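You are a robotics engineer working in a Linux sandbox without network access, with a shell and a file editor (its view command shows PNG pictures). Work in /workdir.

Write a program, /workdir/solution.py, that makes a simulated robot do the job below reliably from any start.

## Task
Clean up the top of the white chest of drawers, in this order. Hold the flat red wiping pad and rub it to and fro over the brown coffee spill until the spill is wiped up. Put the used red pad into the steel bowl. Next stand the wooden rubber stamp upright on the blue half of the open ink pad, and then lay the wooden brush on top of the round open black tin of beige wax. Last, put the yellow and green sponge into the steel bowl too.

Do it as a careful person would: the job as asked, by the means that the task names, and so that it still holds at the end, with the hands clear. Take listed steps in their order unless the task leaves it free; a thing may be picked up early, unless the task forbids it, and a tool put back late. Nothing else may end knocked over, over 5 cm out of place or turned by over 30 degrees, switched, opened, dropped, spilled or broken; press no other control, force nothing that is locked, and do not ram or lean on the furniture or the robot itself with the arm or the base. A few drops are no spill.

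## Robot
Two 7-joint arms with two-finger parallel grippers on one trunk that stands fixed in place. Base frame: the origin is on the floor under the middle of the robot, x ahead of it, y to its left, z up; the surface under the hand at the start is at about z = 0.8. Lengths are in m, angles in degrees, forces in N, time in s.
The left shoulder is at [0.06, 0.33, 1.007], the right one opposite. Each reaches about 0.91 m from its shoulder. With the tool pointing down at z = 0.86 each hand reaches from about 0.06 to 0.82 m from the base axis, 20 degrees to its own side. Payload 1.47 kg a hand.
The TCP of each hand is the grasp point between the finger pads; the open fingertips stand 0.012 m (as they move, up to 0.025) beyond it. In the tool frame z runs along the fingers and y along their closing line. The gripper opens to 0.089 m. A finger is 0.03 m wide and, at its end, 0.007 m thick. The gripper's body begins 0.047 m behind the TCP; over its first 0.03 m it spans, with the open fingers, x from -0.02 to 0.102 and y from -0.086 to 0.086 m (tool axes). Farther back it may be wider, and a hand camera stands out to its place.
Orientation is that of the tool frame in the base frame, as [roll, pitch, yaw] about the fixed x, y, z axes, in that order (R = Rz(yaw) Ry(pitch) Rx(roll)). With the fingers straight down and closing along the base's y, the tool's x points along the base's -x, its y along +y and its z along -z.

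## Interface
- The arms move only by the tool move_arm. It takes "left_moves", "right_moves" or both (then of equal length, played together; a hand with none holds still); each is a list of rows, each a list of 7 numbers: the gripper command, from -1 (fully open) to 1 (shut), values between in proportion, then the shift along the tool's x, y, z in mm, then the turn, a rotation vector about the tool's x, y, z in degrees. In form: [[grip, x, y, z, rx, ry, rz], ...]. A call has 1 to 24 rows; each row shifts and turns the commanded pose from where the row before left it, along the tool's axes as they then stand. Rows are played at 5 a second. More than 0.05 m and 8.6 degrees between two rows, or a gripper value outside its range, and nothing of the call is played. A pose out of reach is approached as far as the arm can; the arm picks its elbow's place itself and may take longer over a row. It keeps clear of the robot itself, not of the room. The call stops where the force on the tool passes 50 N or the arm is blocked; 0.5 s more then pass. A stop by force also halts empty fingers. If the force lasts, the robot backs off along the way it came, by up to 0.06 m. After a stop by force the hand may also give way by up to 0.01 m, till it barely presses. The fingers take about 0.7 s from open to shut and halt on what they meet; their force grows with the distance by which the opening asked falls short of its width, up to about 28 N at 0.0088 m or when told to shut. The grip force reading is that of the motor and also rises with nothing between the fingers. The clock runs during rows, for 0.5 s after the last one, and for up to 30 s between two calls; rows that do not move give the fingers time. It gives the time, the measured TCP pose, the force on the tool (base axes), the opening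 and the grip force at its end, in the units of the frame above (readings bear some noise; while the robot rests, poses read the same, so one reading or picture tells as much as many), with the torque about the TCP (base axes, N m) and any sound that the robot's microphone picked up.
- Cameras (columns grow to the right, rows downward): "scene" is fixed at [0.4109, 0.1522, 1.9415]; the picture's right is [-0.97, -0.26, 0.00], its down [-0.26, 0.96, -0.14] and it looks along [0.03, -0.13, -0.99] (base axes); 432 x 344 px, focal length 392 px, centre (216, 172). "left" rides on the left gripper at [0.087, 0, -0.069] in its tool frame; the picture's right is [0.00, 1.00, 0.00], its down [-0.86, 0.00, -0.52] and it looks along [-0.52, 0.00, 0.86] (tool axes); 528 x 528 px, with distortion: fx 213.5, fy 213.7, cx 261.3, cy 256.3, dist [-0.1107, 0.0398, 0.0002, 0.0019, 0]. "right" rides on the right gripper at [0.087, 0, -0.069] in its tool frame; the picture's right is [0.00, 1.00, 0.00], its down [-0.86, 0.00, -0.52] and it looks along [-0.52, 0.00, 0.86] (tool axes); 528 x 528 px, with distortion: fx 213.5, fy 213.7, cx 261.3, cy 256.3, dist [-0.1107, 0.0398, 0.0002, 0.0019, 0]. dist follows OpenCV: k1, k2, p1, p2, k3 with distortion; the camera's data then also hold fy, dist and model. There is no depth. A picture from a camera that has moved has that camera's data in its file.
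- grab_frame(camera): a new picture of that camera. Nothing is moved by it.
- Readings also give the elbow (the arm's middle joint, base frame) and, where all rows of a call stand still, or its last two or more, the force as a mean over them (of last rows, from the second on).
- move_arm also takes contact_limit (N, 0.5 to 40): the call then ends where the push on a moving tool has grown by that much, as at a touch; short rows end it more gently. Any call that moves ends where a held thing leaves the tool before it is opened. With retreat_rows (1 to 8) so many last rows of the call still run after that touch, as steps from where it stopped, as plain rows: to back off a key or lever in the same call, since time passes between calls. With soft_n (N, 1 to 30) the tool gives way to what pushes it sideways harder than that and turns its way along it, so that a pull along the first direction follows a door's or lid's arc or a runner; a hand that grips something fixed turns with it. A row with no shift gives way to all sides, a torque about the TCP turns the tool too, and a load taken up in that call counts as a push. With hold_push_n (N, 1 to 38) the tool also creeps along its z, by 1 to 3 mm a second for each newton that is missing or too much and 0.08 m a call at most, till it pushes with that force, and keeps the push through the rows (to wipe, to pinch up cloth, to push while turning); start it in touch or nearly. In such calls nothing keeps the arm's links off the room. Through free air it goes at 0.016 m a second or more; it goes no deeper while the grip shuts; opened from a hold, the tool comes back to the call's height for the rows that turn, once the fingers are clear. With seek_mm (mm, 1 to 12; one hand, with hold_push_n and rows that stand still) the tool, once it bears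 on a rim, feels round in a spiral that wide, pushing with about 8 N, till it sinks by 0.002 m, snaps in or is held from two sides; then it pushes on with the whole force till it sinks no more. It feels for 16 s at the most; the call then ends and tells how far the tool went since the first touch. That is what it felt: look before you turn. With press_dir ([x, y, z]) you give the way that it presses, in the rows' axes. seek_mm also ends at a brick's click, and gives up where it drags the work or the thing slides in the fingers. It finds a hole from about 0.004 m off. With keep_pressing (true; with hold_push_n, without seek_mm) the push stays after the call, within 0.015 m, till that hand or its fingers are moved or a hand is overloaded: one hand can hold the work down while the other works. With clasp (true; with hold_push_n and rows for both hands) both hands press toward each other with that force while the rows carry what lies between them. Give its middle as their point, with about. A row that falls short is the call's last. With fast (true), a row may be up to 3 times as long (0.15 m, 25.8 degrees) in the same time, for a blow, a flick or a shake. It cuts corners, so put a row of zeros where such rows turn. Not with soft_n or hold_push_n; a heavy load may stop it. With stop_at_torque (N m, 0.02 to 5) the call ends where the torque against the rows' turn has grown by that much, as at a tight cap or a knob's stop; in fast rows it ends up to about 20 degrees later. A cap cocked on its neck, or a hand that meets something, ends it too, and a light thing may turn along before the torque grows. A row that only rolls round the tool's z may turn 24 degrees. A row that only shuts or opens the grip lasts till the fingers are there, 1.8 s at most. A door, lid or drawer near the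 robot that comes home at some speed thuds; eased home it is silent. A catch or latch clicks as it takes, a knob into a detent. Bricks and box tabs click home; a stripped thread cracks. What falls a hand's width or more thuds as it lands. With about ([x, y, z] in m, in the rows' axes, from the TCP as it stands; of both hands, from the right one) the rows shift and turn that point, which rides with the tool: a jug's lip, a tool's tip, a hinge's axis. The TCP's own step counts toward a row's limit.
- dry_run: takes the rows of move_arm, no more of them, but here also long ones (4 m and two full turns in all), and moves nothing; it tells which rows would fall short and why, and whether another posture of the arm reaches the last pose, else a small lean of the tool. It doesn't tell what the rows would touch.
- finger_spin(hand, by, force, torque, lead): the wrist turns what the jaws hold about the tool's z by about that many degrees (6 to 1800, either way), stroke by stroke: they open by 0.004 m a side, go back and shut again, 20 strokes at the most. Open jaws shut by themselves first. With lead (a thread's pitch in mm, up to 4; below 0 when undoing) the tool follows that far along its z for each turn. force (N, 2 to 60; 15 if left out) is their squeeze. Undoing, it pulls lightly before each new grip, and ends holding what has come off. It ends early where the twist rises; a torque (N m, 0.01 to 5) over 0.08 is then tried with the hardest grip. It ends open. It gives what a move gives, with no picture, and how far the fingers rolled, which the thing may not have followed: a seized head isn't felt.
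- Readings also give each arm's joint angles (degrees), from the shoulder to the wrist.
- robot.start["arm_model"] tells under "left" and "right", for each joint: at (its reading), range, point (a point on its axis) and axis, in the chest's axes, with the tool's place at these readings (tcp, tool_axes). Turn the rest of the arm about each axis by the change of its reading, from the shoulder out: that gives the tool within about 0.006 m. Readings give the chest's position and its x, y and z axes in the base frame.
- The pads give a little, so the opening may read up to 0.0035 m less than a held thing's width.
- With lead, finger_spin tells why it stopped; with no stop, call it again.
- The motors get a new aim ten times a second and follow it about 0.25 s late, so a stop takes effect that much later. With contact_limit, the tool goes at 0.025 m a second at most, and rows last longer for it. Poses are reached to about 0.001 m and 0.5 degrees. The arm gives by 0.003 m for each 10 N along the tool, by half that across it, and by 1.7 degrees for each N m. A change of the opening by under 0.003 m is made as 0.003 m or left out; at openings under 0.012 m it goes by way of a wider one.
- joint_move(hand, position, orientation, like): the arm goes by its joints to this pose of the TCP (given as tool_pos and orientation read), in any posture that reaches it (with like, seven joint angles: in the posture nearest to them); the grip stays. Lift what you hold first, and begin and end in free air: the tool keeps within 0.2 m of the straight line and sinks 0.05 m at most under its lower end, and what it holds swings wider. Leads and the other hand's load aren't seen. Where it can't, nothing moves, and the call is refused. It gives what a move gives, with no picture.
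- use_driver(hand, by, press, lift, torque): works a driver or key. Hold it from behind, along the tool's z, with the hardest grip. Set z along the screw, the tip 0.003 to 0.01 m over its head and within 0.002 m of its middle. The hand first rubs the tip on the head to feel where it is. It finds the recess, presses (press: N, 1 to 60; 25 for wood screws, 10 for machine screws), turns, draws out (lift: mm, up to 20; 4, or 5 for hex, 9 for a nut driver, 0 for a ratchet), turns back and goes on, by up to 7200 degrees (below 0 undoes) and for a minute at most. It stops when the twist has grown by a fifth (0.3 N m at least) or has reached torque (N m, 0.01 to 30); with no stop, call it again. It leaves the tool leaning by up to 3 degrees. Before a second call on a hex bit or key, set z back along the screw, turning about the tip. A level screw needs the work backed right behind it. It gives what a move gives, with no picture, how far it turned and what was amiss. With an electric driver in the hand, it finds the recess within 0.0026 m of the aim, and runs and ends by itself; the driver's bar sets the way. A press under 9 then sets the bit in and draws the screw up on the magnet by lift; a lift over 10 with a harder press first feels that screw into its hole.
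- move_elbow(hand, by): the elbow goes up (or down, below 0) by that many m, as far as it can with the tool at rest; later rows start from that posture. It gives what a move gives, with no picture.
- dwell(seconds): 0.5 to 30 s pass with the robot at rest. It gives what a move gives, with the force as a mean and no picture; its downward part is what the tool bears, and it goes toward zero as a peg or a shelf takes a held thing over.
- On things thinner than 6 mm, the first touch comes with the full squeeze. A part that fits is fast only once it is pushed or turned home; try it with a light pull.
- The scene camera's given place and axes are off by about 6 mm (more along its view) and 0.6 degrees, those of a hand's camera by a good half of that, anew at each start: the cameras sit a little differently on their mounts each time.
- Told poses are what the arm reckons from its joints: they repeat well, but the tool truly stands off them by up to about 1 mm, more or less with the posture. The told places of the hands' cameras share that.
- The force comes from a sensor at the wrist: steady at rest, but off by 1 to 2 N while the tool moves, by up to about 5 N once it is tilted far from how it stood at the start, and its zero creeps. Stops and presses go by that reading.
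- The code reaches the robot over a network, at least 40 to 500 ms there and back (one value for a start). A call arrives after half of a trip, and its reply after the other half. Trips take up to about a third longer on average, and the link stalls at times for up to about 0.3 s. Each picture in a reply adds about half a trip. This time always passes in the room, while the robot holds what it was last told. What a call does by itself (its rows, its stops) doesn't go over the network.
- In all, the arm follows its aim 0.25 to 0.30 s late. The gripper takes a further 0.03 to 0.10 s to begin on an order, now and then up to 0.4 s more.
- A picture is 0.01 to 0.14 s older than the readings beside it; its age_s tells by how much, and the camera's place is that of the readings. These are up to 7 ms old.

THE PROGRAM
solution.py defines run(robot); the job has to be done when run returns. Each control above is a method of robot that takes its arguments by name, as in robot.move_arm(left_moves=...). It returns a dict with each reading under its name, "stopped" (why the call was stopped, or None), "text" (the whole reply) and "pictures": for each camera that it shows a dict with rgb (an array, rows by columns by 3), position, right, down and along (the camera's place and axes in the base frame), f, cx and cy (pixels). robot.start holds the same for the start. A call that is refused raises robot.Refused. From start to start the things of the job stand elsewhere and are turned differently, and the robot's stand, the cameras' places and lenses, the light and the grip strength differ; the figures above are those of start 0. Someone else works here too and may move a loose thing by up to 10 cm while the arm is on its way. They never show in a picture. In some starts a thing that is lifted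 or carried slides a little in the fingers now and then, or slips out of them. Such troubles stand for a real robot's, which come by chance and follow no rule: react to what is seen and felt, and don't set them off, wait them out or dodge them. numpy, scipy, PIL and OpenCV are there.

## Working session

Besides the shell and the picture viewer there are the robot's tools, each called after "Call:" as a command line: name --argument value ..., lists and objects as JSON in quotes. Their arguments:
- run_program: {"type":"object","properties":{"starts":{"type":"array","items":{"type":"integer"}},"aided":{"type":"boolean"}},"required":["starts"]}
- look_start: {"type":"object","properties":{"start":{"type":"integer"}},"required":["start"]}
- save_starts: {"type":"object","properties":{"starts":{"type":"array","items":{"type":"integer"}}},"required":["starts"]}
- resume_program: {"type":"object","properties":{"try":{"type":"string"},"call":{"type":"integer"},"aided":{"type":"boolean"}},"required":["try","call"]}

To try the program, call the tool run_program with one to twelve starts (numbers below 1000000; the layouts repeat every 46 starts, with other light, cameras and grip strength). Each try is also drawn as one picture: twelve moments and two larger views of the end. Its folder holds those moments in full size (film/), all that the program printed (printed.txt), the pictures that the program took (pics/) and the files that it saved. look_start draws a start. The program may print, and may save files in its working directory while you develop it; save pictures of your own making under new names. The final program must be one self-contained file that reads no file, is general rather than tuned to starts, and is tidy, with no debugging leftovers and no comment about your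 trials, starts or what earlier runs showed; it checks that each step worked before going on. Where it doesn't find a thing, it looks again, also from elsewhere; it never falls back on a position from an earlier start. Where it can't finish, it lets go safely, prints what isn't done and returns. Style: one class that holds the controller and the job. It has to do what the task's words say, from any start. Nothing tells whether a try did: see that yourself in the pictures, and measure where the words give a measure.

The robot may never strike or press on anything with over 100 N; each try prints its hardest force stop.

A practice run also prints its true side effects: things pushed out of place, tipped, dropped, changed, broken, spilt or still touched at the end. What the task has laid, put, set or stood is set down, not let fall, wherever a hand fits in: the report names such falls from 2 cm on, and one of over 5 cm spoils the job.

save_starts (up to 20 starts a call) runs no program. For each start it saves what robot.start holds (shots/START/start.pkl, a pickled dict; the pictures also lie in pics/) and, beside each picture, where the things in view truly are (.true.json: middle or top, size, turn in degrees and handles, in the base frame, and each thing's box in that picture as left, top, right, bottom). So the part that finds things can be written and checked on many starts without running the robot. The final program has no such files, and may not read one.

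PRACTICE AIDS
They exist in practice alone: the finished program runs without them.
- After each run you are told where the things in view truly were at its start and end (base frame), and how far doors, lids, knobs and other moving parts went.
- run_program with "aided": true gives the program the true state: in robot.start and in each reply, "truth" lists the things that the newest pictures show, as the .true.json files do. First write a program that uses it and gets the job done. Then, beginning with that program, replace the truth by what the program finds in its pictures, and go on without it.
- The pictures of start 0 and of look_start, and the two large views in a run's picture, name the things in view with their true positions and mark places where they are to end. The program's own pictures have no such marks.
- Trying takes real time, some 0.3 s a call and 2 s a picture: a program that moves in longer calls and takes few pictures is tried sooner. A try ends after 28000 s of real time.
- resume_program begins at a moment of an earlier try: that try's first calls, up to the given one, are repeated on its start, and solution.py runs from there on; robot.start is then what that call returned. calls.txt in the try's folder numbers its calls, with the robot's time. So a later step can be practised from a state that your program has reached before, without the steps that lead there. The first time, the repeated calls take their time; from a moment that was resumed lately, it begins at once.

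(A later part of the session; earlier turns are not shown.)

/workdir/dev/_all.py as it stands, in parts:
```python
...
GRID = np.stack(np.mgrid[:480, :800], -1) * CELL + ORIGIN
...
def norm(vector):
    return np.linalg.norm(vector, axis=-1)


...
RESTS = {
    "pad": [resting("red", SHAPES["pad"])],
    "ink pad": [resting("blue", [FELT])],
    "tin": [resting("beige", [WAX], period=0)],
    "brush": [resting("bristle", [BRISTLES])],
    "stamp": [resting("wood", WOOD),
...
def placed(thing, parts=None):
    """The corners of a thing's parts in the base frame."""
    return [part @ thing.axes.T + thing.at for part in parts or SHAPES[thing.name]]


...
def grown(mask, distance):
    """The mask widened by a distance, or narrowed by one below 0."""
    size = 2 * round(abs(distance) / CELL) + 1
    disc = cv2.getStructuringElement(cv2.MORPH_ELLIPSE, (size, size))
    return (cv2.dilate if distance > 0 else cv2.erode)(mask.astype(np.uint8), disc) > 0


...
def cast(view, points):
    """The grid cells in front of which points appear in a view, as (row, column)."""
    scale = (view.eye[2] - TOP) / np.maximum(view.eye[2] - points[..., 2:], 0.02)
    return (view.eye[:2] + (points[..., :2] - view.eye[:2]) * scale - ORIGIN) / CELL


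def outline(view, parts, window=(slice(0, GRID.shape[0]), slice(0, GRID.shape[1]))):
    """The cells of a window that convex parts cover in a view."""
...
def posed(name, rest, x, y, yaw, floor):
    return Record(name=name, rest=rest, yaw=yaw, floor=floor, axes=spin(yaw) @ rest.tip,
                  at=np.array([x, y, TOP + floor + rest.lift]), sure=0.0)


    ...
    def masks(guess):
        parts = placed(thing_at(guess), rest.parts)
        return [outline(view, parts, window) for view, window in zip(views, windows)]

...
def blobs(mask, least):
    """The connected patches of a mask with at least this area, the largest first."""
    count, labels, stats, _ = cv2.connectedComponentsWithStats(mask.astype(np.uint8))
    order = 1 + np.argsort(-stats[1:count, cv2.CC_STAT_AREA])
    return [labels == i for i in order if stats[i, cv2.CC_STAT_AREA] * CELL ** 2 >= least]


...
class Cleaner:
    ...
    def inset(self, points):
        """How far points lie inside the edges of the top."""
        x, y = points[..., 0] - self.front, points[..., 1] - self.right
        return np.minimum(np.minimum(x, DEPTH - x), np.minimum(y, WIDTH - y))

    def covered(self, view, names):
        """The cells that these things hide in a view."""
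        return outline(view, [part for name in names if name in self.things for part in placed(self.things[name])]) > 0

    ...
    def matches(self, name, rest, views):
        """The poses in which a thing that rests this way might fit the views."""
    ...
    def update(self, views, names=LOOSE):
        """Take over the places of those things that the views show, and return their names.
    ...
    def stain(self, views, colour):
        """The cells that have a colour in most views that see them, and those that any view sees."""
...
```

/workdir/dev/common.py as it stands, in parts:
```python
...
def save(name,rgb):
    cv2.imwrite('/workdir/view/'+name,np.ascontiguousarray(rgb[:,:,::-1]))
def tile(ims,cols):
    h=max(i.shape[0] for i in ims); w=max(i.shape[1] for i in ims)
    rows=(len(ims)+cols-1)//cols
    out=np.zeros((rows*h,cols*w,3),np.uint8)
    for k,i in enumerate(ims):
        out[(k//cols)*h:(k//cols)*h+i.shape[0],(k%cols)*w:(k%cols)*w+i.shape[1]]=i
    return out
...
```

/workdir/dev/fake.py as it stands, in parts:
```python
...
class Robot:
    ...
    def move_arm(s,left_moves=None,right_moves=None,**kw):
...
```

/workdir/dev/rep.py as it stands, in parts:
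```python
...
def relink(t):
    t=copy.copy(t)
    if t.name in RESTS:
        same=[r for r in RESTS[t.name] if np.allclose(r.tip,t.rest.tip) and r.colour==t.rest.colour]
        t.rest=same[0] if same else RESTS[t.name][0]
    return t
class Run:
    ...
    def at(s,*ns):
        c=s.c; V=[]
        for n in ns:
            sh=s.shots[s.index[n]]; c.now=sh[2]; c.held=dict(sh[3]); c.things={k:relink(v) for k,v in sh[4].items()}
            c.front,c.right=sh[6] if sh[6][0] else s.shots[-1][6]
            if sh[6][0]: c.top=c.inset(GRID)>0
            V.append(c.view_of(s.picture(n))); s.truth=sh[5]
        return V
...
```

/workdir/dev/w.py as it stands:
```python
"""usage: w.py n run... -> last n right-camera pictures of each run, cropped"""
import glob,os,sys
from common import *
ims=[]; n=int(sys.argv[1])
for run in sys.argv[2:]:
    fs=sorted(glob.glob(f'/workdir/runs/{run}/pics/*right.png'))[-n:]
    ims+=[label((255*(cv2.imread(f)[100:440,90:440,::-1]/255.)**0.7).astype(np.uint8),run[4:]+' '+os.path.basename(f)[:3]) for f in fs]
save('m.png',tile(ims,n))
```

View /workdir/view/m.png

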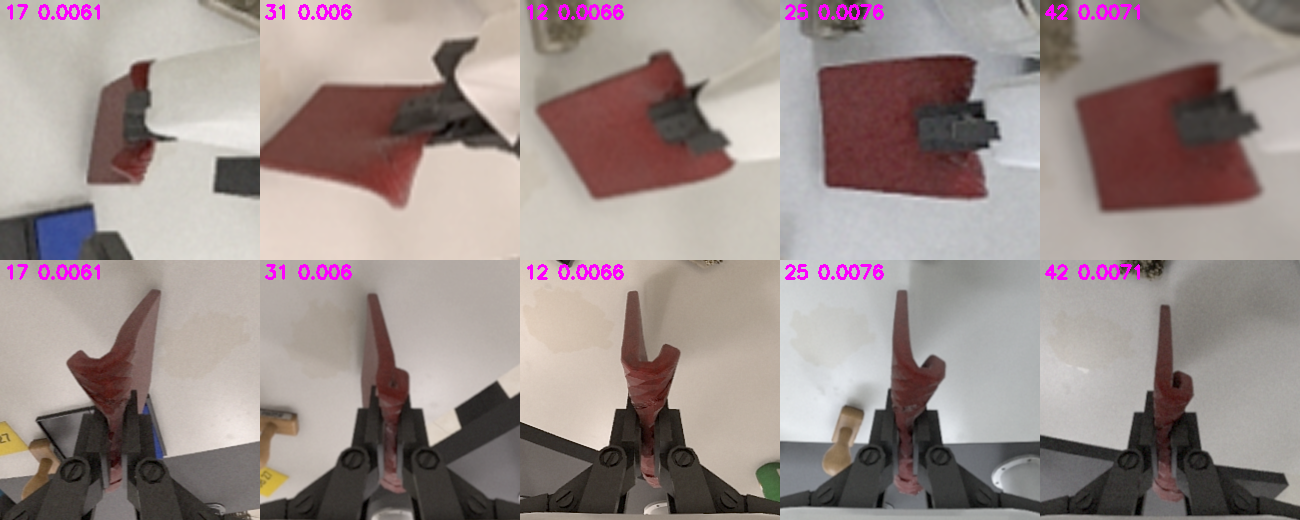

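```bash
cd /workdir && cat > /tmp/d4.py <<'EOF'
exec(open('/workdir/dev/rep.py').read())
for run in sys.argv[1:]:
    R=Run(run); V=R.at(3,4); c=R.c; c.things={k:relink(v) for k,v in R.shots[R.index[5]][4].items()}
    wet,_=c.stain(V,'brown'); sp=blobs(grown(grown(wet,-0.004),0.004),0.0003)[0]; core=grown(sp,-0.008); ring=grown(sp,0.03)&~grown(sp,0.016)
    out=[]; ns=[n for n in sorted(R.index) if n>2]
    for n in ns[:12]+ns[-2:]:
        v=R.at(n)[0]; bare=v.seen&~grown(c.covered(v,c.things),0.006)
        if (core&bare).sum()>0.8*core.sum() and (ring&bare).any():
            a=np.median(v.rgb[core&bare],0)/np.median(v.rgb[ring&bare],0); out.append(f'{n}:{a[2]/a[0]:.2f}/{a[2]:.2f}')
    print(run,' '.join(out))
EOF
python3 /tmp/d4.py 023_start17 020_start31 023_start25 023_start42 013_start0 014_start4
cat > solution.py <<'EOF'
import numpy as np
from scipy.spatial.transform import Rotation as Ro
np.set_printoptions(precision=3,suppress=True,linewidth=200)
def run(robot):
    now=[robot.start]; C=np.array([0.6,-0.36,0.8]); flap=np.array([0,-1.,0]); up=np.array([0,0,1.])
    def go(grip,d,n=2,**k):
        R=Ro.from_euler('xyz',now[0]['right_orientation'],degrees=True).as_matrix()
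        r=robot.move_arm(right_moves=[[grip,*map(float,R.T@np.array(d)/n),0,0,0]]*n,**k); now[0]=r
    def f(p): p=np.array(p)-C; return (int(1000*p@flap),int(1000*p[2]))
    def pic():
        r=now[0]; t=robot.grab_frame(camera='right').get('truth') or []
        if isinstance(t,dict): t=t['things']
        t=[x for x in t if x['name']=='scouring pad']
        print(f(r['right_tool_pos']),r['right_finger_gap'],np.round(r['right_ft_force'],1),(f(t[0]['centre']),[f(c) for c in t[0].get('corners',[])]) if t else None)
    pic()
    for k in range(1,7):
        go(1-k/3,-6.33*flap+up)
        if k%2==0: pic()
    for k in range(3): go(-1,-1.3*flap+20*up); pic()
EOF
```

```text
023_start17 3:0.25/0.13 4:0.24/0.12 5:0.25/0.13 6:0.22/0.11 10:0.24/0.12 11:0.21/0.11 27:0.97/0.97 28:0.98/0.96 30:0.99/0.99 31:0.99/0.99 139:1.00/1.01 141:1.00/1.02
020_start31 3:0.21/0.10 4:0.21/0.10 5:0.20/0.09 6:0.22/0.10 9:0.21/0.10 24:0.94/0.88 25:0.94/0.87 27:0.97/0.94 28:0.97/0.94 43:1.00/0.98 44:1.00/0.98 96:1.00/0.98 97:1.00/0.98
023_start25 3:0.24/0.11 4:0.21/0.10 5:0.23/0.11 6:0.22/0.11 8:0.22/0.11 9:0.29/0.15 23:0.96/0.94 24:0.96/0.91 26:0.98/0.97 27:0.98/0.96 41:1.00/1.01 42:1.00/1.02 101:1.00/1.00 102:1.00/1.00
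023_start42 3:0.20/0.10 4:0.19/0.09 5:0.18/0.08 6:0.18/0.08 9:0.18/0.08 25:0.96/0.93 26:0.97/0.94 28:0.98/0.97 29:0.98/0.98 43:1.00/1.00 44:1.00/1.00 116:1.00/1.00 117:1.00/1.01
013_start0 3:0.25/0.13 4:0.26/0.14 5:0.24/0.12 6:0.26/0.13 8:0.24/0.12 24:0.94/0.88 26:0.95/0.92 36:1.00/1.01 37:0.99/0.99
014_start4 3:0.23/0.11 4:0.24/0.12 5:0.23/0.11 6:0.23/0.12 8:0.24/0.12 13:0.22/0.12 14:0.28/0.15 27:0.93/0.91 28:0.93/0.90 30:0.96/0.94 31:0.97/0.94 33:0.97/0.95 157:1.00/1.00 158:1.00/1.01
```

Call:
resume_program --try "023_start17" --call 33 --aided true

```text
start 17: the program ran to its end; ended at 85 s after 16 calls; force stops 0; side effects: none; picture: runs/024_start17/film.png
truly, at the start (base frame, m): scouring pad middle [0.335, -0.204, 0.805], turned 80.0 degrees; steel bowl middle [0.6, -0.36, 0.848], turned -91.0 degrees; rubber stamp middle [0.293, 0.222, 0.839], turned 0.0 degrees; ink pad middle [0.309, 0.097, 0.807], turned 1.0 degrees; pale wax brush middle [0.553, -0.158, 0.818], turned -24.0 degrees; open tin of shoe wax middle [0.677, -0.183, 0.809], turned 96.0 degrees; sponge middle [0.441, 0.295, 0.816]; ink pad lid middle [0.307, 0.17, 0.802], turned to 180.0 degrees (shut 0.0, open 180.0); proofer spray middle [0.474, -0.4, 0.85], turned -151.0 degrees; job card middle [0.33, 0.3, 0.801], turned -85.0 degrees; dial middle [0.61, 0.3, 0.848], turned to 0.0 degrees (shut 0.0, open 355.0); kitchen timer middle [0.61, 0.3, 0.817], turned -90.0 degrees
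truly, at the end (base frame, m): scouring pad middle [0.582, -0.321, 0.864]; steel bowl middle [0.6, -0.36, 0.848], turned -91.0 degrees; rubber stamp middle [0.293, 0.222, 0.839], turned 0.0 degrees; ink pad middle [0.309, 0.097, 0.807], turned 1.0 degrees; pale wax brush middle [0.553, -0.158, 0.818], turned -24.0 degrees; open tin of shoe wax middle [0.677, -0.183, 0.809], turned 96.0 degrees; sponge middle [0.441, 0.295, 0.816], turned -118.0 degrees; proofer spray middle [0.474, -0.4, 0.85], turned -151.0 degrees; plug middle [0.682, -0.54, 0.873], turned -90.0 degrees; top right supply chest drawer middle [0.421, -0.187, 0.68], slid to 0.0 (shut 0.0, open 0.393); measuring jug middle [0.535, 0.44, 0.872], turned 0.0 degrees; job card middle [0.33, 0.3, 0.801], turned -85.0 degrees; dial middle [0.61, 0.3, 0.848], turned to 0.0 degrees (shut 0.0, open 355.0); hot tap middle [0.685, -0.696, 0.931], turned to 0.0 degrees (shut 0.0, open 85.0); shoe dryer plug middle [0.738, 0.52, 1.12], turned -90.0 degrees; navy shoelace middle [0.373, 0.477, 0.802]
truly, parts that move: ink pad lid turns from 0 (shut) to 180 (open) degrees: 180 at the start, 180 to 180 on the way, 180 at the end; dial turns from 0 (shut) to 355 (open) degrees: 0 at the start, 0 to 0 on the way, 0 at the end; top right supply chest drawer slides from 0 (shut) to 393 (open) mm: 0 at the start, 0 to 0 on the way, 0 at the end; second right supply chest drawer slides from 0 (shut) to 393 (open) mm: 0 at the start, 0 to 0 on the way, 0 at the end; top left supply chest drawer slides from 0 (shut) to 393 (open) mm: 0 at the start, 0 to 0 on the way, 0 at the end; hot tap turns from 0 (shut) to 85 (open) degrees: 0 at the start, 0 to 0 on the way, 0 at the end
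(7, 57) 0.0061 [0.3 0.7 2.3] ((11, 25), [(-10, 20), (-15, 22), (46, 14), (54, 12)])
(-5, 59) 0.0296 [-0.1  0.2  0.5] ((9, 52), [(56, 11), (-28, 91), (-24, 105), (55, 18)])
(-18, 61) 0.0597 [-0.1  0.   0. ] ((1, 58), [(-45, 96), (-47, 105), (49, 12), (52, 11)])
(-30, 63) 0.0884 [-0.2  0.   0. ] ((-17, 59), [(-76, 70), (-79, 103), (45, 35), (41, 11)])
(-31, 82) 0.0884 [-0.2  0.  -0.1] ((-24, 69), [(-78, 91), (-78, 118), (28, 31), (24, 10)])
(-32, 103) 0.0884 [-0.2  0.1  0. ] ((-37, 77), [(-77, 115), (-80, 137), (-4, 24), (-3, 8)])
(-33, 123) 0.0884 [-0.3 -0.1  0. ] ((-38, 63), [(-89, 83), (-100, 103), (15, 30), (20, 12)])
```

```bash
cd /workdir && python3 dev/w.py 7 024_start17 && python3 - <<'EOF'
import cv2
im=cv2.imread('/workdir/view/m.png'); cv2.imwrite('/workdir/view/m.png',cv2.resize(im,None,fx=0.66,fy=0.66,interpolation=cv2.INTER_AREA))
EOF
```

```text
(no output)
```

View /workdir/view/m.png

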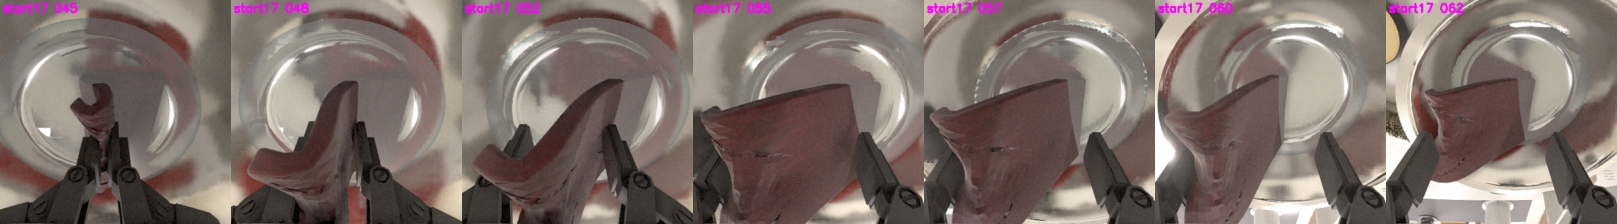

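```bash
cd /workdir && cat > /tmp/d5.py <<'EOF'
exec(open('/workdir/dev/rep.py').read())
def glass(view,top,kind):
    red,green,blue=cv2.split(cv2.GaussianBlur(view.rgb,(0,0),2))
    if kind==0: return (green>1.009*red)&(green<1.09*red)&(green>0.55)&view.seen
    tint=green/(red+1e-3) if kind!=2 else (green+blue)/(2*red+1e-3)
    plain=(view.seen&top&(np.abs(tint-1)<0.04)&(green>0.7)).astype(np.float32)
    local=cv2.blur(tint*plain,(161,161))/(cv2.blur(plain,(161,161))+1e-4)
    return (tint>local+(0.007 if kind!=3 else 0.005))&(tint<1.09)&(green>0.55)&view.seen
runs=[os.path.basename(os.path.dirname(f)) for f in sorted(glob.glob('/workdir/runs/*/shots.pkl'))]
seen=set()
for run in runs[::-1]:
    st=int(run.split('start')[1])
    if st in seen or int(run[:3])<14: continue
    seen.add(st)
    if len(seen)%2!=int(sys.argv[1]): continue
    R=Run(run); V=R.at(-1,-2,3,4); c=R.c; c.things={}; c.top=c.inset(GRID)>0; c.update(V,['bowl','bottle','timer'])
    true=np.array(R.shots[-1][5]['job card']['centre'][:2])+[0.205,0.14]; out=[]
    for kind in range(4):
        for v in V: v.masks['glass']=glass(v,c.top,kind)
        m=c.matches('jug',RESTS['jug'][0],V); good=[t for t in m if norm(t.at[:2]-true)<0.04]; bad=[t.quality for t in m if norm(t.at[:2]-true)>=0.04]
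        g=max(good,key=lambda t:t.quality,default=None)
        out.append((f'{g.quality:.2f} e{1000*norm(g.at[:2]-true):2.0f}' if g else 'none    ')+f' /{max(bad,default=0):.2f}')
    print(st,' | '.join(out),flush=True)
EOF
(python3 /tmp/d5.py 0 > /tmp/f1.txt & python3 /tmp/d5.py 1 > /tmp/f2.txt; wait); cat /tmp/f1.txt /tmp/f2.txt
```

```text
42 0.60 e13 /0.49 | 0.50 e 7 /0.07 | 0.36 e13 /0.16 | 0.58 e 9 /0.14
25 0.39 e16 /0.32 | 0.36 e 6 /0.34 | 0.22 e38 /0.11 | 0.39 e13 /0.34
17 0.39 e 9 /0.22 | 0.28 e33 /0.23 | none     /0.16 | 0.40 e10 /0.28
18 0.61 e13 /0.45 | 0.64 e14 /0.26 | 0.54 e11 /0.23 | 0.67 e13 /0.22
9 0.57 e10 /0.32 | 0.44 e 9 /0.20 | 0.35 e 8 /0.22 | 0.51 e16 /0.24
10 0.52 e16 /0.02 | 0.53 e15 /0.02 | 0.40 e13 /0.25 | 0.58 e16 /0.03
5 0.58 e12 /0.05 | 0.42 e17 /0.13 | 0.37 e26 /0.43 | 0.52 e 8 /0.24
2 0.80 e18 /0.42 | 0.56 e19 /0.01 | 0.44 e21 /0.28 | 0.64 e19 /0.45
45 0.54 e25 /0.22 | 0.44 e17 /0.19 | 0.06 e40 /0.15 | 0.52 e17 /0.15
33 0.42 e11 /0.33 | 0.57 e10 /0.26 | 0.41 e 7 /0.37 | 0.68 e10 /0.22
23 0.59 e11 /0.23 | 0.43 e10 /0.25 | 0.20 e32 /0.14 | 0.56 e 9 /0.08
31 0.63 e13 /0.31 | 0.58 e17 /0.09 | 0.39 e22 /0.30 | 0.66 e16 /0.09
12 0.54 e13 /0.50 | 0.46 e25 /0.34 | 0.42 e36 /0.09 | 0.50 e20 /0.39
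3 0.59 e14 /0.43 | 0.57 e14 /0.07 | 0.44 e15 /0.26 | 0.60 e14 /0.10
8 0.45 e17 /0.17 | 0.47 e34 /0.11 | 0.31 e27 /0.31 | 0.53 e30 /0.05
4 0.54 e11 /0.31 | 0.51 e12 /0.19 | 0.32 e20 /0.16 | 0.57 e12 /0.05
```

```bash
cd /workdir && cat > /tmp/d2.py <<'EOF'
exec(open('/workdir/dev/rep.py').read())
top=[];mid=[];bot=[]
for run in ('023_start17','023_start25','023_start33','020_start12','014_start8','023_start45'):
    R=Run(run); V=R.at(3,4); true=np.array(R.shots[-1][5]['job card']['centre'][:2])+[0.205,0.14]
    jug=posed('jug',RESTS['jug'][0],*true,0,0)
    for v,row in zip(V,(top,bot)):
        c=cast(v,jug.at+[0,0,0.06]).astype(int); k=80; w=(slice(max(c[0]-k,0),c[0]+k),slice(max(c[1]-k,0),c[1]+k))
        g=v.rgb.mean(2); im=np.repeat((((g-0.7)/0.4).clip(0,1)*255).astype(np.uint8)[...,None],3,2)
        row.append(cv2.resize(im[w],None,fx=1.5,fy=1.5)[::-1,::-1])
        if row is top:
            r,gr,b=cv2.split(cv2.GaussianBlur(v.rgb,(0,0),2)); im=np.repeat((((gr/(r+1e-3)-0.98)/0.06).clip(0,1)*255).astype(np.uint8)[...,None],3,2)
            cs,_=cv2.findContours(outline(v,placed(jug,jug.rest.parts)),cv2.RETR_LIST,cv2.CHAIN_APPROX_NONE); cv2.drawContours(im,cs,-1,(255,0,255),1)
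            mid.append(cv2.resize(im[w],None,fx=1.5,fy=1.5)[::-1,::-1])
save('m.png',tile(top+mid+bot,6))
EOF
python3 /tmp/d2.py
```

```text
(no output)
```

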